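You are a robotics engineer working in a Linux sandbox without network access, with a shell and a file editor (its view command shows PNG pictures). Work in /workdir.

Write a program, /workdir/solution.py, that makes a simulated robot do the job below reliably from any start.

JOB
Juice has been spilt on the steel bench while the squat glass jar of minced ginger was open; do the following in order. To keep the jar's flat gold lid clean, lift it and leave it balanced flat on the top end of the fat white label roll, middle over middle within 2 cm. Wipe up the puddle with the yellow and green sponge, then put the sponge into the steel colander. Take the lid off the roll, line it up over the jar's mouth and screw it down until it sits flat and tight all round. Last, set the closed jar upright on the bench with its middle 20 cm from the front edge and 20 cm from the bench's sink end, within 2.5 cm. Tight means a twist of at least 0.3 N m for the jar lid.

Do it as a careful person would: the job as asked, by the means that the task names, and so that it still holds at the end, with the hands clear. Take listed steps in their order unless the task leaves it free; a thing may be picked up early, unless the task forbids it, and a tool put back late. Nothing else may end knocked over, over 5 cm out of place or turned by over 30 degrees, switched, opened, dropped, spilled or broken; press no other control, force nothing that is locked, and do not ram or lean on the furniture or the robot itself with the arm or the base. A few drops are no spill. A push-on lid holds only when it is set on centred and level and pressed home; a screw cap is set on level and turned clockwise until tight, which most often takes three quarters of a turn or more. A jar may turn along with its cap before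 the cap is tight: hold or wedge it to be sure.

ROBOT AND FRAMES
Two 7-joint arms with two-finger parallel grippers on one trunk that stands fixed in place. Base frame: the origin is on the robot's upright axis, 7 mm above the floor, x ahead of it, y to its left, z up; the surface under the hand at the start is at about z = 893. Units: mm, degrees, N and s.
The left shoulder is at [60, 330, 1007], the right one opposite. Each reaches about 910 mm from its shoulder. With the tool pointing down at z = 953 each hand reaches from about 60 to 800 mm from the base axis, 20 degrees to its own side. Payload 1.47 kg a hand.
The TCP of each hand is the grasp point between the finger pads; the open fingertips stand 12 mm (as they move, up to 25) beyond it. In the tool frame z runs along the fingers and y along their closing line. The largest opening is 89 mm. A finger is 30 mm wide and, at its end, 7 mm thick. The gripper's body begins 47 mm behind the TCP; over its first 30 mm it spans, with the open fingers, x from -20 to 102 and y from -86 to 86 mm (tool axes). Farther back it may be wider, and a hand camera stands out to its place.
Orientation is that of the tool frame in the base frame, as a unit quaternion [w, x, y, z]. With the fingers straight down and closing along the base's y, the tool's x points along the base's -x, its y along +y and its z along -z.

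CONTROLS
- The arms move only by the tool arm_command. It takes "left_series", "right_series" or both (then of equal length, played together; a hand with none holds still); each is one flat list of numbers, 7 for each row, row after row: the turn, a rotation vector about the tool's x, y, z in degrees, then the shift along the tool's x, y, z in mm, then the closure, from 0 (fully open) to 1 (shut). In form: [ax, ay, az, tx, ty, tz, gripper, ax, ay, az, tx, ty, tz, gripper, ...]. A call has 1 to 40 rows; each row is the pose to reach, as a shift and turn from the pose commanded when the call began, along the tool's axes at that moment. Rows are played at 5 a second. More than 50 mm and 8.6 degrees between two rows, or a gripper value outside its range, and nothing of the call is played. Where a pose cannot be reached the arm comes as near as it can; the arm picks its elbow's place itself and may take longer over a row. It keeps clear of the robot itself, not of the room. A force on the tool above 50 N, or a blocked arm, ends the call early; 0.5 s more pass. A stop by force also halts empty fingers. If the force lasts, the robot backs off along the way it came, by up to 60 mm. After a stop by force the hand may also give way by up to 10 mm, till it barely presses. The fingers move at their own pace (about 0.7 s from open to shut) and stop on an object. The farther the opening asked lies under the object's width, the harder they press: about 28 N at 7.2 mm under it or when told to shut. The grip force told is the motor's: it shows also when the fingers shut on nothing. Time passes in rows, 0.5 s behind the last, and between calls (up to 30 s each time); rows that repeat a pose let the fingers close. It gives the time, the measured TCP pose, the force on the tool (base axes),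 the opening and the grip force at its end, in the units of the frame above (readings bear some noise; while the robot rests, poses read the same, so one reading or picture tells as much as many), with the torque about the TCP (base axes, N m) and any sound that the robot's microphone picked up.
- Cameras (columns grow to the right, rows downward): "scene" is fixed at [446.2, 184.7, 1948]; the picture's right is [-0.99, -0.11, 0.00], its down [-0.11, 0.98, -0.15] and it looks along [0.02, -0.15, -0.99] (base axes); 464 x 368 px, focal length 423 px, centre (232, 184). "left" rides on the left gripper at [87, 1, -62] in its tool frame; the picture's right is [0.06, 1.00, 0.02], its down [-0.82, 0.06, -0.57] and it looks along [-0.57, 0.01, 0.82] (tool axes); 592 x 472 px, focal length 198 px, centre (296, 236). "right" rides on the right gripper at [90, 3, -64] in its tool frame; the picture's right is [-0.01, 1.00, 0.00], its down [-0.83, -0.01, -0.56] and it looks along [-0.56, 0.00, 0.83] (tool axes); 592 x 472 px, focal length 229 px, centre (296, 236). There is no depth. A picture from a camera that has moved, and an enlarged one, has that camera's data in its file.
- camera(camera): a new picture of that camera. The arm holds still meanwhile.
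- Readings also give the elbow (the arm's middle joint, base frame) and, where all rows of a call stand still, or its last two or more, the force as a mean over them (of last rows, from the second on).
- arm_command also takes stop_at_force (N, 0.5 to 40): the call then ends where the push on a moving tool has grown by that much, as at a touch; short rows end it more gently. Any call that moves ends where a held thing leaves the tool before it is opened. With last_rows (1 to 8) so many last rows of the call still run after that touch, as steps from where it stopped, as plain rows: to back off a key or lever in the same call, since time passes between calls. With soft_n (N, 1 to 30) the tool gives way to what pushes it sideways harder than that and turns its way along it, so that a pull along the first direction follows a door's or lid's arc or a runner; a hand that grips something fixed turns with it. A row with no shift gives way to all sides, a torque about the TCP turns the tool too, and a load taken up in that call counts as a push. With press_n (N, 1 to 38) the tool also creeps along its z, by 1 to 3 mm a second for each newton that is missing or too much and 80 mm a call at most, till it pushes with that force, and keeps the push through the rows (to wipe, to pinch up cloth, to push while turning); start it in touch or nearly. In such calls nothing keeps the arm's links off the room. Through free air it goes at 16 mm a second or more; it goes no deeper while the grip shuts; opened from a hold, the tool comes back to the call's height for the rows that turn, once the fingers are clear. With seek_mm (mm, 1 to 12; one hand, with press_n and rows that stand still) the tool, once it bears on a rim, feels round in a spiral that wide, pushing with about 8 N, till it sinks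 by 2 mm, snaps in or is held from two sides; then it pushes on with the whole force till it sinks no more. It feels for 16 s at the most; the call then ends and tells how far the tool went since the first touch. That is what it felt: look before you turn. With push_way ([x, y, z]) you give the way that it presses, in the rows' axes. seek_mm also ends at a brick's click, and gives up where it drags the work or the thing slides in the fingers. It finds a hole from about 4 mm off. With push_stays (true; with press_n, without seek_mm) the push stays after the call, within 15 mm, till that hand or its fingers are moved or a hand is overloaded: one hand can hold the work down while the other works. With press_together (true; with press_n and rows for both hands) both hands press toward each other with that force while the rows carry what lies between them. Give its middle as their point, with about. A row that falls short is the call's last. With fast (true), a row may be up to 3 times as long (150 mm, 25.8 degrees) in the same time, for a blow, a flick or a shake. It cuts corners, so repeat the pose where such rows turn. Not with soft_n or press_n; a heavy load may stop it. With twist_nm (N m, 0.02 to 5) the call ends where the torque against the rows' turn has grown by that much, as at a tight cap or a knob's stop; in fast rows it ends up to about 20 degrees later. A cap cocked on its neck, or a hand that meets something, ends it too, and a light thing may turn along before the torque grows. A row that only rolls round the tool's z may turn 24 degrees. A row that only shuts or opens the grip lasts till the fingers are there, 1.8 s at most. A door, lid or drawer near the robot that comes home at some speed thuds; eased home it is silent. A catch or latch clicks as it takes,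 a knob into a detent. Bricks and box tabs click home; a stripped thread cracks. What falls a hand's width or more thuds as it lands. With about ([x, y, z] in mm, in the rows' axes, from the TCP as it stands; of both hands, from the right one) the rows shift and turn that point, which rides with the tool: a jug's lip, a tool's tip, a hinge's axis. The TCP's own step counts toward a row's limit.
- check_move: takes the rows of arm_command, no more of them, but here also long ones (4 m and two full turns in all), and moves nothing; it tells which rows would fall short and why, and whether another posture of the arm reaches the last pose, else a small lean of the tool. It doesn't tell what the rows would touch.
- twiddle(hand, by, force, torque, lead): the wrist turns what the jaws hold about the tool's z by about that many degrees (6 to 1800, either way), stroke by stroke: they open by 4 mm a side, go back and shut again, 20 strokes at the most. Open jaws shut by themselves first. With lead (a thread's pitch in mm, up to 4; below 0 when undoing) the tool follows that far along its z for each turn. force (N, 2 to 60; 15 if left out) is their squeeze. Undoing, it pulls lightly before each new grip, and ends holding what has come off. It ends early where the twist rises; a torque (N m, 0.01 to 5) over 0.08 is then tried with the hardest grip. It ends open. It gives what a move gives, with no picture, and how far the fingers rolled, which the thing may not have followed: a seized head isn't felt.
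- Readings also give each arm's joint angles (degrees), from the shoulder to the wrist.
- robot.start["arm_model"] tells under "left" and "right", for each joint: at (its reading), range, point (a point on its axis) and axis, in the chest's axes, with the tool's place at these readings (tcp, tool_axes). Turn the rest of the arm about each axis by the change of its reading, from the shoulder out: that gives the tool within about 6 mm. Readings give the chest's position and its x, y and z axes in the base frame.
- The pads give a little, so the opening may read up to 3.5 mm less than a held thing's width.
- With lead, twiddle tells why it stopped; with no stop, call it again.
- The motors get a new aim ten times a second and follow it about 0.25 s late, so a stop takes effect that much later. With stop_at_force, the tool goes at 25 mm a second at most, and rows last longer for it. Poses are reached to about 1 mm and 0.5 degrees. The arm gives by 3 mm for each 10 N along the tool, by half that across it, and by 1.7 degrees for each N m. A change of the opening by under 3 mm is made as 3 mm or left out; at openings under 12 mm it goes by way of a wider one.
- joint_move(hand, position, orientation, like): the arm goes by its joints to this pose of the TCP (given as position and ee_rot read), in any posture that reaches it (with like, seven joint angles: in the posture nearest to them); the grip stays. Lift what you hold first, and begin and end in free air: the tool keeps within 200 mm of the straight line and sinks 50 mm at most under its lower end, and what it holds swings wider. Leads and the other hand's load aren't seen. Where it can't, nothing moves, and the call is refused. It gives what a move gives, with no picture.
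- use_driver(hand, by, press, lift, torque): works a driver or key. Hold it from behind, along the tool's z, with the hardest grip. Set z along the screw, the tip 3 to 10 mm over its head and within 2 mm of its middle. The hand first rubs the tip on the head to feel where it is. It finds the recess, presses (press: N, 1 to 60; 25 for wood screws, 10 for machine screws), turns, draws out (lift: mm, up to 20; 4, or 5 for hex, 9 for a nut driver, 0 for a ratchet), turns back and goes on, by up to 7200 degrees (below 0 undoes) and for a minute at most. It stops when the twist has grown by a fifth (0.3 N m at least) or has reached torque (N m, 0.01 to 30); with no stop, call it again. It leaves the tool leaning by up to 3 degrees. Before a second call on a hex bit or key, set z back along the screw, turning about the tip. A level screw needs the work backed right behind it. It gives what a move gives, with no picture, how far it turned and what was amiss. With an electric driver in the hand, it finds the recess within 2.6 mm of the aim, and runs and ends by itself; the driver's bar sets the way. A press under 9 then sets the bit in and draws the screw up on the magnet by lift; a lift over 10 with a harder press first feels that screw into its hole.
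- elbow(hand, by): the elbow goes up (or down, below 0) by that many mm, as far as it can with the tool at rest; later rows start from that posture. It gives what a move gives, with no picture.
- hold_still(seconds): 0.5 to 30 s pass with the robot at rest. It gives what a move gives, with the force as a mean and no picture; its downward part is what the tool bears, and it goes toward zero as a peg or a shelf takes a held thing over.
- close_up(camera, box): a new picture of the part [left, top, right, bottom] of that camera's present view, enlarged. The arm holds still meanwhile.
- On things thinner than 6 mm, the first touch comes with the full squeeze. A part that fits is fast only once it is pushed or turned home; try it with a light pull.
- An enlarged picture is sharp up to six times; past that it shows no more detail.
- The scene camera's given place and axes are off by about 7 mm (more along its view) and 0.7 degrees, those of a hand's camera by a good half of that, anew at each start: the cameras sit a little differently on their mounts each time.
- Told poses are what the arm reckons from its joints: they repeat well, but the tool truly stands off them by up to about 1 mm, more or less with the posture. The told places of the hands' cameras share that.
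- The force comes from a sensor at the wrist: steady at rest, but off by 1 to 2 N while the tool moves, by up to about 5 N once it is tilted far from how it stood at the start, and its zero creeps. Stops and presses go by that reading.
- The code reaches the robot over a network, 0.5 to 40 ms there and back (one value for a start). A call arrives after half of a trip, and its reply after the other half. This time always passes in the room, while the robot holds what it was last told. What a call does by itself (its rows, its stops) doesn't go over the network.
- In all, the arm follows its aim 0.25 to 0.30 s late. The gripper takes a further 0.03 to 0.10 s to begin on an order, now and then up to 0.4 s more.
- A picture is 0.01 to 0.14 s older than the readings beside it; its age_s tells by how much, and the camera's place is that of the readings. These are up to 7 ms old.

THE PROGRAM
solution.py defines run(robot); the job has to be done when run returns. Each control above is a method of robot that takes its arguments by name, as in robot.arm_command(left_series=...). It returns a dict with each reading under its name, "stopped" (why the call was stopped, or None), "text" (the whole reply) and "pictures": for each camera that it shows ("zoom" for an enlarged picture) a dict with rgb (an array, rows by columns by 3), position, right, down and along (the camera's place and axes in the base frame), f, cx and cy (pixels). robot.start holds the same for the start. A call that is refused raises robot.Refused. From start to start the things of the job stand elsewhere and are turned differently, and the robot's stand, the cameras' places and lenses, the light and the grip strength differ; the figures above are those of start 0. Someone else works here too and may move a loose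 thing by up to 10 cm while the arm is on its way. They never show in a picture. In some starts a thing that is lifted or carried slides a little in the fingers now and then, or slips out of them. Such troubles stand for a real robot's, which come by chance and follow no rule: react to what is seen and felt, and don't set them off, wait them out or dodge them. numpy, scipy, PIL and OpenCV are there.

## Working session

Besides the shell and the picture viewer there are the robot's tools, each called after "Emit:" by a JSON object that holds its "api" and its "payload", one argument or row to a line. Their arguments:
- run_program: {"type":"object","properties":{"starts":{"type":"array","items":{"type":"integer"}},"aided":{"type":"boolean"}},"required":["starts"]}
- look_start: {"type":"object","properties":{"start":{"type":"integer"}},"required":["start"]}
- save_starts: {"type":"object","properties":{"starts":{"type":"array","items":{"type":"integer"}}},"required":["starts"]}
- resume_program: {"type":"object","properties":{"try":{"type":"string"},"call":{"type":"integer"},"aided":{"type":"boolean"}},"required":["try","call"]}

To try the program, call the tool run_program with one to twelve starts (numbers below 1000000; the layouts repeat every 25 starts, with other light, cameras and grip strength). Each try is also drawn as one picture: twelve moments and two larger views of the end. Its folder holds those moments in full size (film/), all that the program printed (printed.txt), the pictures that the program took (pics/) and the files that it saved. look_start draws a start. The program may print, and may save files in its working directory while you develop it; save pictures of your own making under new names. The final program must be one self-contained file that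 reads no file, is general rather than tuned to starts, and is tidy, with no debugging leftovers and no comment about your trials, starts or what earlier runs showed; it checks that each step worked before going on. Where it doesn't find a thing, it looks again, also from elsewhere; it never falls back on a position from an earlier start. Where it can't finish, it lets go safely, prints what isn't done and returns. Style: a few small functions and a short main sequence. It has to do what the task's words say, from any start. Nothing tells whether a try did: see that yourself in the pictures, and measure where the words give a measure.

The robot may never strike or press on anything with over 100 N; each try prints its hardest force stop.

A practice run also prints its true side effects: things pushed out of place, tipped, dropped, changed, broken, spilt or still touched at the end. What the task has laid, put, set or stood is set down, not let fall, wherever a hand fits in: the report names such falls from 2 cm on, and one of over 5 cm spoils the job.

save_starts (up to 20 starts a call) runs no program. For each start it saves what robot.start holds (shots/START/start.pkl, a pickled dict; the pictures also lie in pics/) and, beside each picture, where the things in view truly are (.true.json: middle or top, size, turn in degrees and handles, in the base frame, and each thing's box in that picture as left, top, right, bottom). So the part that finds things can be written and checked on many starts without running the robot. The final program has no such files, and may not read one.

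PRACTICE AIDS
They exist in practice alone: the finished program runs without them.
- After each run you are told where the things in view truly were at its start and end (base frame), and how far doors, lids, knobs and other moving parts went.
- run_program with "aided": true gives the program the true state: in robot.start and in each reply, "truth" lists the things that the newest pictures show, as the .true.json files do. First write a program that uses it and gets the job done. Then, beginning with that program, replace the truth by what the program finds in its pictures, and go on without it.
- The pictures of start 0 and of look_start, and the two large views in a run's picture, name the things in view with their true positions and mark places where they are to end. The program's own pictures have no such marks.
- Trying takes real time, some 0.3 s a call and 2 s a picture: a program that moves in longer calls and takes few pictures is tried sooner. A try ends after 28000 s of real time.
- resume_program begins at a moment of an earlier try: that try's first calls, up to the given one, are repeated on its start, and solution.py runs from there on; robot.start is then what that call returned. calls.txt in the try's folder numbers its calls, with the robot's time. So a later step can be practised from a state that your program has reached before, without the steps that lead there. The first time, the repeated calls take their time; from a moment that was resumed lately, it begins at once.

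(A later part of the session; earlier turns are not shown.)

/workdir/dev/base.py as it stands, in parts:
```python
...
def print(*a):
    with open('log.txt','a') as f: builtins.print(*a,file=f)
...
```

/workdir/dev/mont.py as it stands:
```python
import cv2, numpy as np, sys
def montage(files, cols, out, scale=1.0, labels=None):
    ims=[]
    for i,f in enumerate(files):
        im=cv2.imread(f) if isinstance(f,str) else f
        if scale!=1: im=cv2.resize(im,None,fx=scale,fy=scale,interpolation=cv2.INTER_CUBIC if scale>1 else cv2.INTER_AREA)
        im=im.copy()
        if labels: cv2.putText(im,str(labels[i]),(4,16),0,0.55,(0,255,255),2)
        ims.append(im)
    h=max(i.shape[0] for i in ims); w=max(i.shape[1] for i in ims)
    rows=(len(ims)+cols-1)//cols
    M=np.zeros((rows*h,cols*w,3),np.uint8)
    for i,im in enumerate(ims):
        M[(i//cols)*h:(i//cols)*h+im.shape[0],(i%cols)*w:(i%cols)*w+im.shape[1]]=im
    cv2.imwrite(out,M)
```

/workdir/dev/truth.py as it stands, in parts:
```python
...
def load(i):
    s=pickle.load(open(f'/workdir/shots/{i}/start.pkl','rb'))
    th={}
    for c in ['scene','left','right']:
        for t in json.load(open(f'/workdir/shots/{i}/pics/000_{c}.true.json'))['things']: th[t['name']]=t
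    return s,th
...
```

Emit:
{"api": "run_program", "payload": {
  "starts": [16,3],
  "aided": true
}}

```text
start 16: the program ran to its end; ended at 75 s after 55 calls; force stops 0; side effects: ginger jar/cap is still touched; sponge was laid on the spill, not wiped over it; picture: runs/015_start16/film.png
truly, at the start (base frame, mm): jar lid middle [354.0, 22.0, 906.0], turned -60.0 degrees; full label roll middle [773.0, -77.0, 932.0], turned 124.0 degrees; sponge middle [521.0, 6.0, 917.0]; colander middle [672.0, 307.0, 963.0], turned -104.0 degrees; ginger jar middle [349.0, 198.0, 925.0], turned 24.0 degrees; packing bench top [596.0, 522.0, 901.0], turned -86.0 degrees
truly, at the end (base frame, mm): jar lid middle [705.0, -63.0, 1050.0], turned -110.0 degrees; full label roll middle [773.0, -77.0, 932.0], turned 124.0 degrees; sponge middle [521.0, 6.0, 917.0]; colander middle [672.0, 307.0, 963.0], turned -104.0 degrees; ginger jar middle [349.0, 198.0, 925.0], turned 24.0 degrees; packing bench top [596.0, 522.0, 901.0], turned -86.0 degrees; temperature log card middle [766.0, 62.0, 901.0], turned -26.0 degrees; rubber stamp middle [887.0, -48.0, 940.0], turned -48.0 degrees; scrubbing brush middle [863.0, -196.0, 935.0], turned -58.0 degrees; spray bottle trigger middle [967.0, -119.0, 1126.0], turned to -0.0 degrees (shut 0.0, open 20.0); spray bottle middle [968.0, -156.0, 1036.0], turned -89.0 degrees; bottle cap middle [987.0, -10.0, 986.0], turned -86.0 degrees; measuring jug middle [901.0, 158.0, 973.0], turned 142.0 degrees; opened lemon juice bottle middle [987.0, -10.0, 944.0], turned -86.0 degrees; returned clamshell lid middle [582.0, 559.0, 970.0], turned to -0.0 degrees (shut 0.0, open 150.0); strawberry middle [558.0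, 516.0, 920.0], turned -8.0 degrees
truly, parts that move: returned clamshell lid turns from 0 (shut) to 150 (open) degrees: -0 at the start, -0 to -0 on the way, -0 at the end; spray bottle trigger turns from 0 (shut) to 20 (open) degrees: -0 at the start, -0 to -0 on the way, -0 at the end

start 3: the program ran to its end; ended at 63 s after 54 calls; force stops 0; side effects: ginger jar/cap is still touched; sponge was laid on the spill, not wiped over it; picture: runs/015_start3/film.png
truly, at the start (base frame, mm): jar lid middle [313.0, 32.0, 907.0], turned -131.0 degrees; full label roll middle [490.0, 214.0, 932.0], turned -74.0 degrees; sponge middle [496.0, -170.0, 918.0]; colander middle [680.0, 244.0, 964.0], turned -92.0 degrees; ginger jar middle [405.0, 335.0, 925.0], turned 8.0 degrees; packing bench top [645.0, 487.0, 902.0], turned -95.0 degrees
truly, at the end (base frame, mm): jar lid middle [496.0, 221.0, 1065.0], turned -77.0 degrees; full label roll middle [490.0, 214.0, 932.0], turned -74.0 degrees; sponge middle [496.0, -170.0, 918.0]; colander middle [680.0, 244.0, 964.0], turned -92.0 degrees; ginger jar middle [405.0, 335.0, 925.0], turned 8.0 degrees; packing bench top [645.0, 487.0, 902.0], turned -95.0 degrees; strawberry middle [591.0, 490.0, 919.0], turned 134.0 degrees; returned clamshell lid middle [616.0, 539.0, 971.0], turned to -0.0 degrees (shut 0.0, open 150.0); strawberry middle [637.0, 523.0, 921.0], turned -48.0 degrees; returned clamshell middle [616.0, 539.0, 927.0], turned -138.0 degrees; strawberry middle [789.0, 423.0, 919.0], turned 7.0 degrees; temperature log card middle [768.0, -1.0, 902.0], turned -95.0 degrees; strawberry middle [824.0, 373.0, 920.0], turned 3.0 degrees; strawberry middle [816.0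, 404.0, 918.0], turned 143.0 degrees; strawberry middle [659.0, 556.0, 922.0], turned 131.0 degrees; strawberry middle [794.0, 466.0, 920.0], turned -22.0 degrees
truly, parts that move: returned clamshell lid turns from 0 (shut) to 150 (open) degrees: -0 at the start, -0 to -0 on the way, -0 at the end; spray bottle trigger turns from 0 (shut) to 20 (open) degrees: -0 at the start, -0 to -0 on the way, -0 at the end
```

```bash
cd /workdir; cat runs/015_start16/log.txt runs/015_start3/log.txt; python3 -c "
import sys,pickle; sys.path.insert(0,'dev')
from mont import *
D=pickle.load(open('runs/015_start16/data.pkl','rb'))
ims=[];lab=[]
for d in D:
    ims.append(d['wide']['rgb'][...,::-1].copy()); lab.append(d['tag'])
    if d['zoom'] is not None: ims.append(d['zoom']['rgb'][...,::-1].copy()); lab.append(d['tag'])
montage(ims,6,'view/a.png',0.55,lab)
"
```

```text
left [ 260.   429.  1201.    86.3    0. ] [ 0.4  0.6 -0.8  0.2  0.1] False
right [ 330. -130. 1181.  340.    0.] [-0.1  0.1 -0.9 -0.   0. ] False
right [ 400. -160. 1181.  270.    0.] [ 0.7 -0.1  0.6  0.2 -0.3] False
right [ 400. -180. 1161.  215.    0.] [-0.8  0.   0.4  0.   0.1] False
right [ 489.6   13.8 1052.7  346.1   15. ] [ 0.3 -0.7 -0.  -0.2  0.1] False
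right [ 260.  -429.  1201.   273.7    0. ] [ 0.9 -0.9 -1.1  0.1  0. ] False
left [ 619.8  249.3 1209.5   47.8   20. ] [-0.9 -2.   2.3 -0.2  0.2] False
left [ 353.1  200.9 1068.    35.5    0. ] [ 0.  -0.2 -0.5  0.2 -0.2] False
left [ 352.8  158.4 1061.9   95.5   20. ] [-0.5  0.3 -0.1 -0.3  0.2] False
left [ 260.   429.  1201.    86.3    0. ] [-0.2  0.1 -0.6  0.1 -0.2] False
right [ 354.    22.  1072.2  320.1    0. ] [ 0.   0.4  0.4 -0.1  0.1] False
right [354.   22.  952.2 320.1   0. ] [-0.5  0.4  0.2 -0.  -0.1] False
touch 35.200000000000045 [0.1 0.  0.5]
right [354.   22.  982.2 320.1   0. ] [-0.2  0.2  0.4  0.1 -0.2] False
right [354.   22.  982.2 230.1   0. ] [ 0.4 -0.9  0.2  0.  -0.2] False
right [354.   22.  982.2 140.1   0. ] [-0.1  0.4 -0.2 -0.   0.1] False
right [349.3  21.2 998.3 370.1  28. ] [-0.5 -0.1 -0.4  0.1  0.5] False
right [349.3  21.2 943.3 370.1  28. ] [ 0.1  0.3  0.1 -0.  -0. ] False
False
grip 56.5 [0.  0.2 0.3]
right [ 349.3   21.2 1058.3  370.1   28. ] [ 0.   0.1  0.2 -0.1 -0.2] False
right [ 727.7  -60.1 1070.9  339.5   28. ] [ 0.3  0.8 -0.4 -0.  -0.1] False
right [ 736.2  -45.6 1070.9  319.5   28. ] [-34.4 -14.9   0.4   0.2   0. ] False
left [ 260.   429.  1202.    86.3    0. ] [-0.1 -0.7 -0.6  0.  -0.1] False
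right [ 330. -130. 1182.  340.    0.] [ 0.2 -0.8 -0.7 -0.  -0. ] False
right [ 400. -160. 1182.  270.    0.] [ 0.4  0.3  0.6 -0.1  0.3] False
right [ 400. -180. 1162.  215.    0.] [-0.3  0.3 -0.2  0.3 -0.4] False
right [ 467.9 -153.9 1053.7  330.2   15. ] [ 0.2 -0.8 -0.  -0.4  0.3] False
right [ 260.  -429.  1202.   273.7    0. ] [ 0.4 -1.  -0.7  0.5 -0.2] False
left [ 622.3  191.8 1210.5   42.1   20. ] [-0.2  1.   2.  -0.1  0. ] False
left [ 407.4  339.4 1069.    60.8    0. ] [-0.  -0.6 -0.4 -0.1  0.4] False
left [ 425.4  300.9 1062.9  120.8   20. ] [ 0.5  0.1  0.2  0.3 -0. ] False
left [ 313.    32.  1073.2  220.3    0. ] [-1.4  0.3  0.8 -0.1  0.3] False
left [313.   32.  953.2 220.3   0. ] [ 0.6  0.1 -0.1 -0.2 -0.1] False
touch 35.5 [0.  0.  0.1]
left [313.   32.  983.2 220.3   0. ] [-0.2 -0.3 -0.2 -0.2 -0.1] False
left [313.   32.  983.2 130.3   0. ] [-0.3  0.1  0.   0.1  0.1] False
left [313.   32.  983.2  40.3   0. ] [0.1 0.1 0.1 0.1 0.1] False
left [313.   32.  995.1  -9.7   0. ] [ 0.4  0.2 -0.1  0.2 -0. ] False
left [313.   32.  940.1  -9.7   0. ] [ 0.1 -0.7  0.6 -0.3 -0.1] False
False
grip 56.3 [0.1 0.2 0.4]
left [ 313.    32.  1055.1   -9.7    0. ] [-0.7  0.4  0.   0.2  0.1] False
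left [ 497.3  217.4 1082.    24.9    0. ] [ 0.7  0.  -0.4 -0.2 -0.2] False
left [ 495.7  219.6 1082.    44.9    0. ] [0.  0.3 0.4 0.1 0.2] False
```

View /workdir/view/a.png

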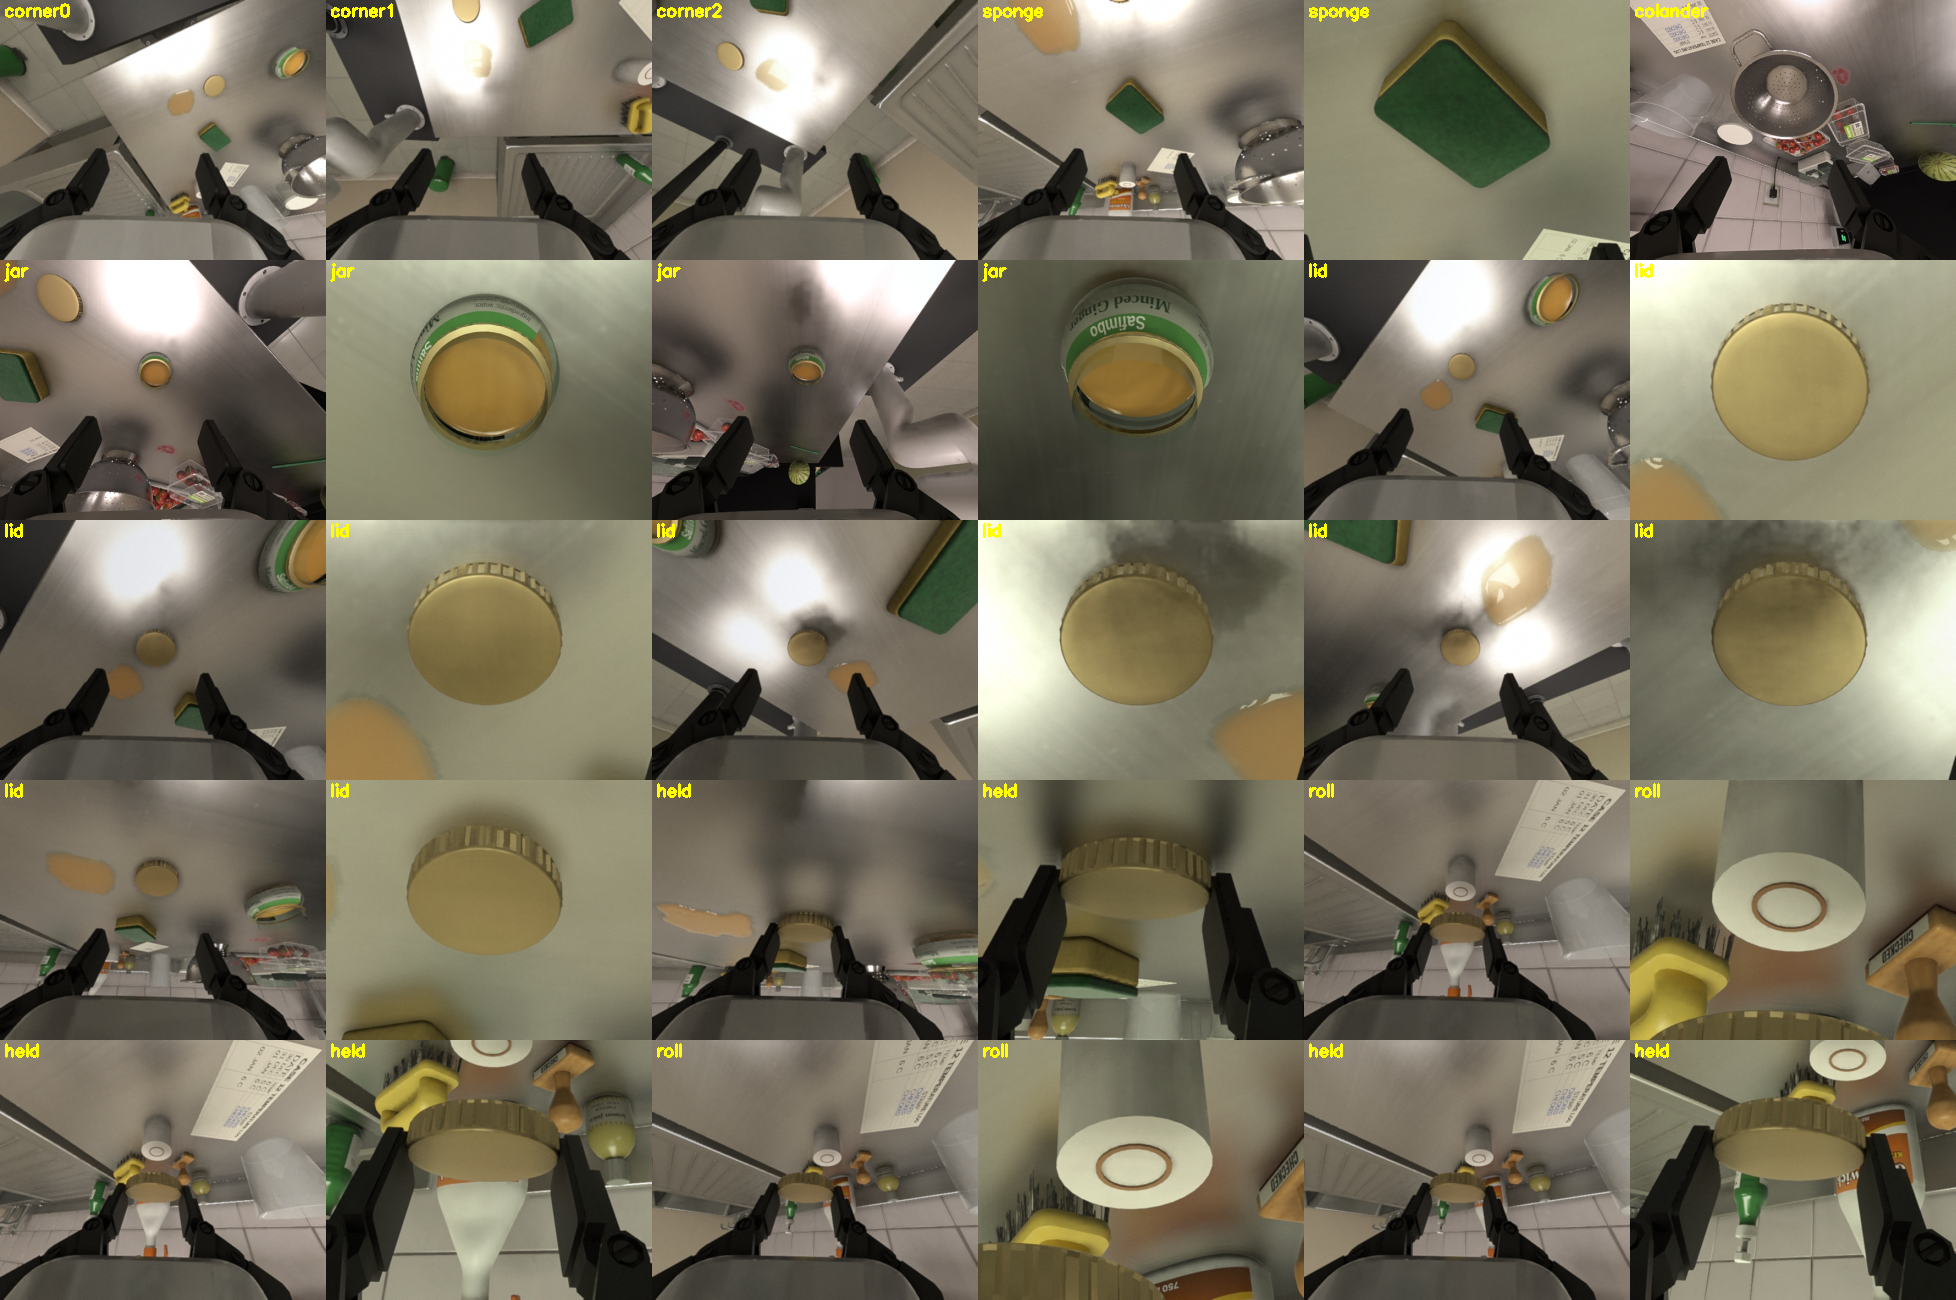

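Emit:
{"api": "run_program", "payload": {
  "starts": [0,1,2,5,7,9,10,11,17,22,24,34],
  "aided": true
}}

```text
start 0: the program ran to its end; ended at 64 s after 54 calls; force stops 0; side effects: ginger jar/cap is still touched; sponge was laid on the spill, not wiped over it; picture: runs/016_start0/film.png
truly, at the start (base frame, mm): jar lid middle [404.0, -72.0, 899.0], turned -68.0 degrees; full label roll middle [662.0, 3.0, 924.0], turned 149.0 degrees; sponge middle [704.0, -223.0, 909.0]; colander middle [732.0, 189.0, 956.0], turned -94.0 degrees; ginger jar middle [431.0, 252.0, 917.0], turned -156.0 degrees; packing bench top [649.0, 421.0, 893.0], turned -86.0 degrees
truly, at the end (base frame, mm): jar lid middle [627.0, -19.0, 1039.0], turned -30.0 degrees; full label roll middle [662.0, 3.0, 924.0], turned 149.0 degrees; sponge middle [704.0, -223.0, 909.0]; colander middle [732.0, 189.0, 956.0], turned -94.0 degrees; ginger jar middle [431.0, 252.0, 917.0], turned -156.0 degrees; packing bench top [649.0, 421.0, 893.0], turned -86.0 degrees; temperature log card middle [809.0, -59.0, 893.0], turned -96.0 degrees; rubber stamp middle [893.0, -172.0, 932.0], turned -77.0 degrees; measuring jug middle [947.0, 30.0, 966.0], turned 147.0 degrees; scrubbing brush middle [839.0, -297.0, 928.0], turned -70.0 degrees; bottle cap middle [1041.0, -111.0, 979.0], turned -86.0 degrees
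truly, parts that move: returned clamshell lid turns from 0 (shut) to 150 (open) degrees: -0 at the start, -0 to -0 on the way, -0 at the end; spray bottle trigger turns from 0 (shut) to 20 (open) degrees: -0 at the start, -0 to -0 on the way, -0 at the end

start 1: the program ran to its end; ended at 72 s after 55 calls; force stops 0; side effects: ginger jar/cap is still touched; sponge was laid on the spill, not wiped over it; picture: runs/016_start1/film.png
truly, at the start (base frame, mm): jar lid middle [332.0, -26.0, 904.0], turned -88.0 degrees; full label roll middle [625.0, -8.0, 930.0], turned 158.0 degrees; sponge middle [489.0, -315.0, 915.0]; colander middle [691.0, 224.0, 961.0], turned -108.0 degrees; ginger jar middle [233.0, 158.0, 923.0], turned 3.0 degrees; packing bench top [620.0, 463.0, 899.0], turned -89.0 degrees
truly, at the end (base frame, mm): jar lid middle [605.0, 3.0, 1058.0], turned -127.0 degrees; full label roll middle [625.0, -8.0, 930.0], turned 158.0 degrees; sponge middle [489.0, -315.0, 915.0]; colander middle [691.0, 224.0, 961.0], turned -108.0 degrees; ginger jar middle [233.0, 158.0, 923.0], turned 3.0 degrees; packing bench top [620.0, 463.0, 899.0], turned -89.0 degrees; temperature log card middle [759.0, -48.0, 899.0], turned -44.0 degrees; scrubbing brush middle [763.0, -237.0, 933.0], turned -53.0 degrees; rubber stamp middle [866.0, -170.0, 938.0], turned -115.0 degrees; bottle cap middle [981.0, -90.0, 984.0], turned -89.0 degrees; measuring jug middle [998.0, 45.0, 971.0], turned 71.0 degrees; opened lemon juice bottle middle [981.0, -90.0, 942.0], turned -89.0 degrees; strawberry middle [543.0, 564.0, 917.0], turned 58.0 degrees; returned clamshell lid middle [597.0, 552.0, 968.0], turned to -0.0 degrees (shut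 0.0, open 150.0); stirring paddle middle [380.0, 694.0, 903.0], turned -112.0 degrees; deli tub lid middle [953.0, 247.0, 977.0], turned -58.0 degrees
truly, parts that move: returned clamshell lid turns from 0 (shut) to 150 (open) degrees: -0 at the start, -0 to -0 on the way, -0 at the end

start 2: the program ran to its end; ended at 73 s after 55 calls; force stops 0; side effects: ginger jar/cap is still touched; sponge was laid on the spill, not wiped over it; picture: runs/016_start2/film.png
truly, at the start (base frame, mm): jar lid middle [327.0, 75.0, 905.0], turned -119.0 degrees; full label roll middle [620.0, -16.0, 930.0], turned 165.0 degrees; sponge middle [431.0, 102.0, 916.0]; colander middle [637.0, 319.0, 962.0], turned -11.0 degrees; ginger jar middle [318.0, 214.0, 923.0], turned -31.0 degrees; packing bench top [563.0, 580.0, 900.0], turned -85.0 degrees
truly, at the end (base frame, mm): jar lid middle [600.0, -3.0, 1058.0], turned -166.0 degrees; full label roll middle [620.0, -16.0, 930.0], turned 165.0 degrees; sponge middle [431.0, 102.0, 916.0]; colander middle [637.0, 319.0, 962.0], turned -11.0 degrees; ginger jar middle [318.0, 214.0, 923.0], turned -31.0 degrees; packing bench top [563.0, 580.0, 900.0], turned -85.0 degrees; temperature log card middle [730.0, 95.0, 900.0], turned -56.0 degrees; scrubbing brush middle [784.0, -115.0, 934.0], turned -64.0 degrees; rubber stamp middle [867.0, -31.0, 938.0], turned -81.0 degrees; measuring jug middle [871.0, 202.0, 972.0], turned 114.0 degrees; bottle cap middle [960.0, 52.0, 985.0], turned -85.0 degrees; opened lemon juice bottle middle [960.0, 52.0, 942.0], turned -85.0 degrees; returned clamshell lid middle [563.0, 612.0, 969.0], turned to -0.0 degrees (shut 0.0, open 150.0); strawberry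 middle [551.0, 564.0, 918.0], turned 7.0 degrees; spray bottle trigger middle [1017.0, -88.0, 1125.0], turned to -0.0 degrees (shut 0.0, open 20.0); mouldy strawberry middle [537.0, 595.0, 916.0], turned -176.0 degrees
truly, parts that move: returned clamshell lid turns from 0 (shut) to 150 (open) degrees: -0 at the start, -0 to -0 on the way, -0 at the end; spray bottle trigger turns from 0 (shut) to 20 (open) degrees: -0 at the start, -0 to -0 on the way, -0 at the end

start 5: the program ran to its end; ended at 64 s after 54 calls; force stops 0; side effects: sponge was laid on the spill, not wiped over it; picture: runs/016_start5/film.png
truly, at the start (base frame, mm): jar lid middle [292.0, 62.0, 897.0], turned -43.0 degrees; full label roll middle [596.0, 51.0, 922.0], turned 169.0 degrees; sponge middle [260.0, -171.0, 908.0]; colander middle [630.0, 290.0, 954.0], turned -98.0 degrees; ginger jar middle [228.0, 369.0, 915.0], turned -176.0 degrees; packing bench top [577.0, 530.0, 892.0], turned -90.0 degrees
truly, at the end (base frame, mm): jar lid middle [434.0, 44.0, 897.0], turned -23.0 degrees; full label roll middle [596.0, 51.0, 922.0], turned 169.0 degrees; sponge middle [260.0, -171.0, 908.0]; colander middle [630.0, 290.0, 954.0], turned -98.0 degrees; ginger jar middle [228.0, 369.0, 915.0], turned -176.0 degrees; packing bench top [577.0, 530.0, 892.0], turned -90.0 degrees; rubber stamp middle [744.0, -50.0, 931.0], turned -72.0 degrees; temperature log card middle [753.0, 40.0, 892.0], turned -118.0 degrees; scrubbing brush middle [707.0, -189.0, 926.0], turned -94.0 degrees; bottle cap middle [930.0, -28.0, 977.0], turned -90.0 degrees; spray bottle trigger middle [911.0, -118.0, 1117.0], turned to -0.0 degrees (shut 0.0, open 20.0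); measuring jug middle [925.0, 111.0, 964.0], turned 155.0 degrees; opened lemon juice bottle middle [930.0, -28.0, 934.0], turned -90.0 degrees; spray bottle middle [937.0, -143.0, 1026.0], turned -44.0 degrees; deli tub lid middle [886.0, 314.0, 970.0], turned -95.0 degrees; deli tub middle [886.0, 314.0, 932.0], turned -95.0 degrees
truly, parts that move: returned clamshell lid turns from 0 (shut) to 150 (open) degrees: -0 at the start, -0 to -0 on the way, -0 at the end; spray bottle trigger turns from 0 (shut) to 20 (open) degrees: -0 at the start, -0 to -0 on the way, -0 at the end

start 7: the program ran to its end; ended at 62 s after 54 calls; force stops 0; side effects: ginger jar/cap is still touched; sponge was laid on the spill, not wiped over it; picture: runs/016_start7/film.png
truly, at the start (base frame, mm): jar lid middle [339.0, 20.0, 911.0], turned -88.0 degrees; full label roll middle [522.0, 76.0, 937.0], turned -107.0 degrees; sponge middle [283.0, -200.0, 922.0]; colander middle [668.0, 326.0, 968.0], turned -65.0 degrees; ginger jar middle [453.0, 391.0, 930.0], turned 35.0 degrees; packing bench top [575.0, 541.0, 906.0], turned -84.0 degrees
truly, at the end (base frame, mm): jar lid middle [529.0, 80.0, 1069.0], turned -49.0 degrees; full label roll middle [522.0, 76.0, 937.0], turned -107.0 degrees; sponge middle [283.0, -200.0, 922.0]; colander middle [668.0, 326.0, 968.0], turned -65.0 degrees; ginger jar middle [453.0, 391.0, 930.0], turned 35.0 degrees; packing bench top [575.0, 541.0, 906.0], turned -84.0 degrees; temperature log card middle [801.0, 46.0, 906.0], turned -53.0 degrees; scrubbing brush middle [793.0, -102.0, 940.0], turned -43.0 degrees; measuring jug middle [868.0, 182.0, 978.0], turned 134.0 degrees; rubber stamp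 middle [907.0, -37.0, 945.0], turned -133.0 degrees
truly, parts that move: returned clamshell lid turns from 0 (shut) to 150 (open) degrees: -0 at the start, -0 to -0 on the way, -0 at the end; second supply cabinet drawer slides from 0 (shut) to 475 (open) mm: 0 at the start, 0 to 0 on the way, 0 at the end

start 9: the program ran to its end; ended at 69 s after 55 calls; force stops 0; side effects: ginger jar/cap is still touched; sponge was laid on the spill, not wiped over it; picture: runs/016_start9/film.png
truly, at the start (base frame, mm): jar lid middle [304.0, 44.0, 914.0], turned -73.0 degrees; full label roll middle [538.0, -40.0, 939.0], turned 70.0 degrees; sponge middle [287.0, -263.0, 925.0]; colander middle [577.0, 215.0, 971.0], turned 101.0 degrees; ginger jar middle [217.0, 92.0, 932.0], turned 136.0 degrees; packing bench top [617.0, 501.0, 908.0], turned -92.0 degrees
truly, at the end (base frame, mm): jar lid middle [545.0, -43.0, 1071.0], turned -118.0 degrees; full label roll middle [538.0, -40.0, 939.0], turned 70.0 degrees; sponge middle [287.0, -263.0, 925.0]; colander middle [577.0, 215.0, 971.0], turned 101.0 degrees; ginger jar middle [217.0, 92.0, 932.0], turned 136.0 degrees; packing bench top [617.0, 501.0, 908.0], turned -92.0 degrees; temperature log card middle [726.0, 33.0, 909.0], turned -148.0 degrees; rubber stamp middle [766.0, -69.0, 947.0], turned -82.0 degrees; scrubbing brush middle [789.0, -258.0, 943.0], turned -117.0 degrees; strawberry middle [525.0, 513.0, 927.0], turned -48.0 degrees; returned clamshell lid middle [571.0, 530.0, 978.0], turned to -0.0 degrees (shut 0.0, open 150.0); strawberry middle [547.0, 480.0, 927.0], turned 135.0 degrees; measuring jug middle [899.0, 122.0, 981.0], turned 146.0 degrees;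 mouldy strawberry middle [543.0, 542.0, 925.0], turned 130.0 degrees; spray bottle middle [925.0, -198.0, 1043.0], turned -54.0 degrees; returned clamshell middle [571.0, 530.0, 934.0], turned -136.0 degrees
truly, parts that move: returned clamshell lid turns from 0 (shut) to 150 (open) degrees: -0 at the start, -0 to -0 on the way, -0 at the end

start 10: the program ran to its end; ended at 65 s after 54 calls; force stops 0; side effects: ginger jar/cap is still touched; sponge was laid on the spill, not wiped over it; picture: runs/016_start10/film.png
truly, at the start (base frame, mm): jar lid middle [348.0, 55.0, 898.0], turned -137.0 degrees; full label roll middle [629.0, 112.0, 924.0], turned -58.0 degrees; sponge middle [673.0, -245.0, 909.0]; colander middle [670.0, 302.0, 955.0], turned -80.0 degrees; ginger jar middle [237.0, 150.0, 917.0], turned -169.0 degrees; packing bench top [615.0, 533.0, 893.0], turned -88.0 degrees
truly, at the end (base frame, mm): jar lid middle [611.0, 97.0, 1051.0], turned -95.0 degrees; full label roll middle [629.0, 112.0, 924.0], turned -58.0 degrees; sponge middle [673.0, -245.0, 909.0]; colander middle [670.0, 302.0, 955.0], turned -80.0 degrees; ginger jar middle [237.0, 150.0, 917.0], turned -169.0 degrees; packing bench top [615.0, 533.0, 893.0], turned -88.0 degrees; temperature log card middle [827.0, 67.0, 893.0], turned -88.0 degrees; scrubbing brush middle [810.0, -168.0, 927.0], turned -137.0 degrees; rubber stamp middle [909.0, -74.0, 932.0], turned -91.0 degrees; measuring jug middle [975.0, 128.0, 965.0], turned 77.0 degrees; bottle cap middle [987.0, -13.0, 978.0], turned -88.0 degrees; deli tub lid middle [935.0, 318.0, 969.0], turned -128.0 degrees; opened lemon juice bottle middle [987.0, -13.0, 936.0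], turned -88.0 degrees; deli tub middle [935.0, 318.0, 931.0], turned -128.0 degrees; strawberry middle [799.0, 464.0, 911.0], turned 14.0 degrees
truly, parts that move: spray bottle trigger turns from 0 (shut) to 20 (open) degrees: -0 at the start, -0 to -0 on the way, -0 at the end; soap dispenser pump slides from 0 (shut) to 13 (open) mm: -0 at the start, -0 to -0 on the way, -0 at the end

start 11: the program ran to its end; ended at 72 s after 55 calls; force stops 0; side effects: ginger jar/cap is still touched; sponge was laid on the spill, not wiped over it; picture: runs/016_start11/film.png
truly, at the start (base frame, mm): jar lid middle [325.0, 75.0, 902.0], turned -39.0 degrees; full label roll middle [483.0, -4.0, 927.0], turned -106.0 degrees; sponge middle [653.0, -41.0, 912.0]; colander middle [647.0, 354.0, 959.0], turned -102.0 degrees; ginger jar middle [511.0, 138.0, 920.0], turned 5.0 degrees; packing bench top [576.0, 582.0, 896.0], turned -86.0 degrees
truly, at the end (base frame, mm): jar lid middle [490.0, -7.0, 1058.0], turned -76.0 degrees; full label roll middle [483.0, -4.0, 927.0], turned -106.0 degrees; sponge middle [653.0, -41.0, 912.0]; colander middle [647.0, 354.0, 959.0], turned -102.0 degrees; ginger jar middle [511.0, 138.0, 920.0], turned 5.0 degrees; packing bench top [576.0, 582.0, 896.0], turned -86.0 degrees; temperature log card middle [748.0, 113.0, 896.0], turned -123.0 degrees; rubber stamp middle [789.0, 17.0, 935.0], turned -76.0 degrees; scrubbing brush middle [820.0, -120.0, 931.0], turned -107.0 degrees; returned clamshell lid middle [560.0, 602.0, 966.0], turned to -0.0 degrees (shut 0.0, open 150.0); strawberry middle [553.0, 554.0, 915.0], turned 13.0 degrees; mouldy strawberry middle [535.0, 584.0, 913.0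], turned -170.0 degrees; strawberry middle [529.0, 648.0, 916.0], turned 15.0 degrees; returned clamshell middle [560.0, 602.0, 922.0], turned -76.0 degrees
truly, parts that move: returned clamshell lid turns from 0 (shut) to 150 (open) degrees: -0 at the start, -0 to -0 on the way, -0 at the end; spray bottle trigger turns from 0 (shut) to 20 (open) degrees: -0 at the start, -0 to -0 on the way, -0 at the end

start 17: the program ran to its end; ended at 63 s after 54 calls; force stops 0; side effects: sponge was laid on the spill, not wiped over it; picture: runs/016_start17/film.png
truly, at the start (base frame, mm): jar lid middle [387.0, -36.0, 904.0], turned -133.0 degrees; full label roll middle [720.0, 15.0, 929.0], turned 74.0 degrees; sponge middle [609.0, -169.0, 915.0]; colander middle [732.0, 221.0, 961.0], turned -105.0 degrees; ginger jar middle [435.0, 173.0, 922.0], turned 167.0 degrees; packing bench top [683.0, 450.0, 899.0], turned -91.0 degrees
truly, at the end (base frame, mm): jar lid middle [558.0, -4.0, 904.0], turned -116.0 degrees; full label roll middle [720.0, 15.0, 929.0], turned 74.0 degrees; colander middle [732.0, 221.0, 961.0], turned -105.0 degrees; ginger jar middle [435.0, 173.0, 922.0], turned 167.0 degrees; temperature log card middle [840.0, -29.0, 899.0], turned -91.0 degrees; rubber stamp middle [855.0, -145.0, 937.0], turned -135.0 degrees; measuring jug middle [1007.0, 57.0, 971.0], turned 164.0 degrees; bottle cap middle [1021.0, -118.0, 984.0], turned -91.0 degrees; scrubbing brush middle [904.0, -277.0, 933.0], turned -60.0 degrees; opened lemon juice bottle middle [1021.0, -118.0, 941.0], turned -91.0 degrees; deli tub lid middle [991.0, 212.0, 975.0], turned -86.0 degrees; deli tub middle [991.0, 212.0, 937.0], turned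 -86.0 degrees
truly, parts that move: returned clamshell lid turns from 0 (shut) to 150 (open) degrees: -0 at the start, -0 to -0 on the way, -0 at the end

start 22: the program ran to its end; ended at 62 s after 54 calls; force stops 0; side effects: ginger jar/cap is still touched; sponge was laid on the spill, not wiped over it; picture: runs/016_start22/film.png
truly, at the start (base frame, mm): jar lid middle [329.0, -13.0, 901.0], turned -48.0 degrees; full label roll middle [504.0, 184.0, 927.0], turned -61.0 degrees; sponge middle [583.0, -314.0, 912.0]; colander middle [676.0, 203.0, 958.0], turned -107.0 degrees; ginger jar middle [265.0, 261.0, 920.0], turned 102.0 degrees; packing bench top [624.0, 448.0, 896.0], turned -92.0 degrees
truly, at the end (base frame, mm): jar lid middle [511.0, 190.0, 1058.0], turned 6.0 degrees; full label roll middle [504.0, 184.0, 927.0], turned -61.0 degrees; sponge middle [583.0, -314.0, 912.0]; colander middle [676.0, 203.0, 958.0], turned -107.0 degrees; ginger jar middle [265.0, 261.0, 920.0], turned 102.0 degrees; packing bench top [624.0, 448.0, 896.0], turned -92.0 degrees; strawberry middle [536.0, 466.0, 915.0], turned 137.0 degrees; strawberry middle [738.0, 392.0, 914.0], turned 13.0 degrees; strawberry middle [514.0, 497.0, 915.0], turned -46.0 degrees; returned clamshell lid middle [559.0, 516.0, 965.0], turned to -0.0 degrees (shut 0.0, open 150.0); strawberry middle [779.0, 346.0, 914.0], turned 9.0 degrees; strawberry middle [580.0, 501.0, 914.0], turned -45.0 degrees; strawberry middle [768.0, 376.0, 912.0], turned 149.0 degrees; returned clamshell middle [559.0, 516.0, 921.0], turned -135.0 degrees; strawberry middle [739.0, 436.0, 915.0], turned -16.0 degrees; temperature log card middle [724.0, -55.0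, 896.0], turned -91.0 degrees
truly, parts that move: returned clamshell lid turns from 0 (shut) to 150 (open) degrees: -0 at the start, -0 to -0 on the way, -0 at the end

start 24: the program ran to its end; ended at 64 s after 54 calls; force stops 0; side effects: ginger jar/cap is still touched; sponge was laid on the spill, not wiped over it; picture: runs/016_start24/film.png
truly, at the start (base frame, mm): jar lid middle [361.0, 53.0, 905.0], turned -76.0 degrees; full label roll middle [441.0, 38.0, 931.0], turned -88.0 degrees; sponge middle [758.0, -139.0, 916.0]; colander middle [714.0, 321.0, 962.0], turned -108.0 degrees; ginger jar middle [349.0, 243.0, 924.0], turned 81.0 degrees; packing bench top [641.0, 536.0, 900.0], turned -88.0 degrees
truly, at the end (base frame, mm): jar lid middle [449.0, 40.0, 1063.0], turned -51.0 degrees; full label roll middle [441.0, 38.0, 931.0], turned -88.0 degrees; sponge middle [758.0, -139.0, 916.0]; colander middle [714.0, 321.0, 962.0], turned -108.0 degrees; ginger jar middle [349.0, 243.0, 924.0], turned 81.0 degrees; packing bench top [641.0, 536.0, 900.0], turned -88.0 degrees; temperature log card middle [810.0, 99.0, 900.0], turned -59.0 degrees
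truly, parts that move: soap dispenser pump slides from 0 (shut) to 12 (open) mm: -0 at the start, -0 to -0 on the way, -0 at the end; returned clamshell lid turns from 0 (shut) to 150 (open) degrees: -0 at the start, -0 to -0 on the way, -0 at the end

start 34: the program ran to its end; ended at 70 s after 55 calls; force stops 0; side effects: ginger jar/cap is still touched; sponge was laid on the spill, not wiped over it; picture: runs/016_start34/film.png
truly, at the start (base frame, mm): jar lid middle [304.0, 44.0, 914.0], turned -73.0 degrees; full label roll middle [538.0, -40.0, 939.0], turned 70.0 degrees; sponge middle [287.0, -263.0, 925.0]; colander middle [577.0, 215.0, 971.0], turned 101.0 degrees; ginger jar middle [217.0, 92.0, 932.0], turned 136.0 degrees; packing bench top [617.0, 500.0, 908.0], turned -92.0 degrees
truly, at the end (base frame, mm): jar lid middle [545.0, -44.0, 1072.0], turned -112.0 degrees; full label roll middle [538.0, -40.0, 939.0], turned 70.0 degrees; sponge middle [287.0, -263.0, 925.0]; colander middle [577.0, 215.0, 971.0], turned 101.0 degrees; ginger jar middle [217.0, 92.0, 932.0], turned 136.0 degrees; packing bench top [617.0, 500.0, 908.0], turned -92.0 degrees; temperature log card middle [726.0, 33.0, 909.0], turned -148.0 degrees; rubber stamp middle [766.0, -69.0, 947.0], turned -82.0 degrees; scrubbing brush middle [789.0, -258.0, 943.0], turned -117.0 degrees; strawberry middle [525.0, 513.0, 927.0], turned -48.0 degrees; returned clamshell lid middle [571.0, 530.0, 978.0], turned to -0.0 degrees (shut 0.0, open 150.0); strawberry middle [547.0, 480.0, 927.0], turned 135.0 degrees; measuring jug middle [899.0, 122.0, 981.0], turned 146.0 degrees; mouldy strawberry middle [543.0, 542.0, 925.0], turned 130.0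 degrees; spray bottle middle [925.0, -199.0, 1043.0], turned -54.0 degrees; opened lemon juice bottle middle [944.0, -74.0, 951.0], turned -92.0 degrees
truly, parts that move: returned clamshell lid turns from 0 (shut) to 150 (open) degrees: -0 at the start, -0 to -0 on the way, -0 at the end
```

```bash
cd /workdir; tail -4 runs/016_start5/log.txt runs/016_start17/log.txt 2>/dev/null || (tail -n 4 runs/016_start5/log.txt; tail -n 4 runs/016_start17/log.txt); tail -n 14 runs/016_start5/calls.txt | cut -c1-250; grep -h "touch\|grip" runs/016*/log.txt | tr '\n' ';'; grep -v "False\|touch\|grip" runs/016*/log.txt; python3 -c "
import sys,pickle,glob; sys.path.insert(0,'dev')
from mont import *
ims=[];lab=[]
for f in sorted(glob.glob('runs/01[56]*/data.pkl')):
    D=pickle.load(open(f,'rb')); print(D[-1]['truth'].get('jar lid',{}).get('tilt'),end=' ')
    for tag,k in (('jar',0),('jar',1),('roll',0),('held',1)):
        d=[d for d in D if d['tag']==tag][k]
        ims.append(d['zoom']['rgb'][...,::-1].copy()); lab.append(f.split('start')[1][:2])
montage(ims,8,'view/a.png',0.42,lab)
"
```

```text
grip 56.4 [-0.4 -0.2 -0.5]
left [ 292.2   62.  1047.4   -9.1   15. ] [-0.2  0.3 -0.2  0.3  0.2] False
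left [ 573.7   46.1 1070.    12.5   15. ] [-76.9   4.   -0.7  -6.   -0.2] True
left [ 576.8   38.7 1070.    32.5   15. ] [ 0.3  0.2 -0.6 -0.1 -0.3] False
grip 56.4 [-0.2 -0.4  0.9]
left [ 382.3  -35.3 1056.    -8.2   28. ] [-0.4  0.2 -0.1  0.3 -0. ] False
left [ 673.2    2.9 1068.9   14.5   28. ] [-31.2  -4.3  -0.8  -2.5   0. ] True
left [ 680.2  -12.4 1068.9   34.5   28. ] [-10.2   5.5   0.2   0.   -0.1] False
41 57.7 s arm_command
42 57.7 s camera
43 57.8 s close_up
44 59.5 s arm_command
45 62.0 s arm_command
46 62.0 s camera
47 62.1 s close_up
48 62.1 s camera
49 62.2 s close_up
50 63.9 s arm_command
51 64.0 s camera
52 64.0 s close_up
53 64.1 s camera
54 64.2 s close_up
touch 35.5 [0.1 0.1 0.5];grip 56.4 [0.  0.  0.1];touch 34.89999999999998 [0.2 0.3 0.4];grip 56.4 [-0.3 -0.1  0.1];touch 34.799999999999955 [0.1 0.2 0.4];grip 56.4 [ 0.   0.1 -0.1];touch 35.700000000000045 [-0.1  0.   0.6];grip 56.5 [-0.3 -0.2  0.2];touch 34.89999999999998 [0.2 0.3 0.7];grip 56.4 [-0.2 -0.4  0.9];touch 34.60000000000002 [-0.8  0.   0.5];grip 56.3 [-0.1 -0.1  0.4];touch 35.0 [0.5 0.3 0.7];grip 56.7 [ 0.2 -0.1  0. ];touch 35.60000000000002 [ 0.  -0.1  0. ];grip 56.4 [ 0.1 -0.3  0.3];touch 35.700000000000045 [0.  0.2 0.2];grip 56.8 [-0.1  0.   0.2];touch 34.700000000000045 [0.1 0.  0.1];grip 56.4 [-0.4 -0.2 -0.5];touch 35.200000000000045 [0.  0.1 0.3];grip 56.0 [ 0.  -0.1  0.2];touch 35.799999999999955 [0.2 0.2 0.6];grip 56.8 [ 0.  -0.1  0.3];runs/016_start17/log.txt:left [ 673.2    2.9 1068.9   14.5   28. ] [-31.2  -4.3  -0.8  -2.5   0. ] True
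runs/016_start5/log.txt:left [ 573.7   46.1 1070.    12.5   15. ] [-76.9   4.   -0.7  -6.   -0.2] True
0 0 2 0 1 1 0 0 0 0 0 0 0 0 
```

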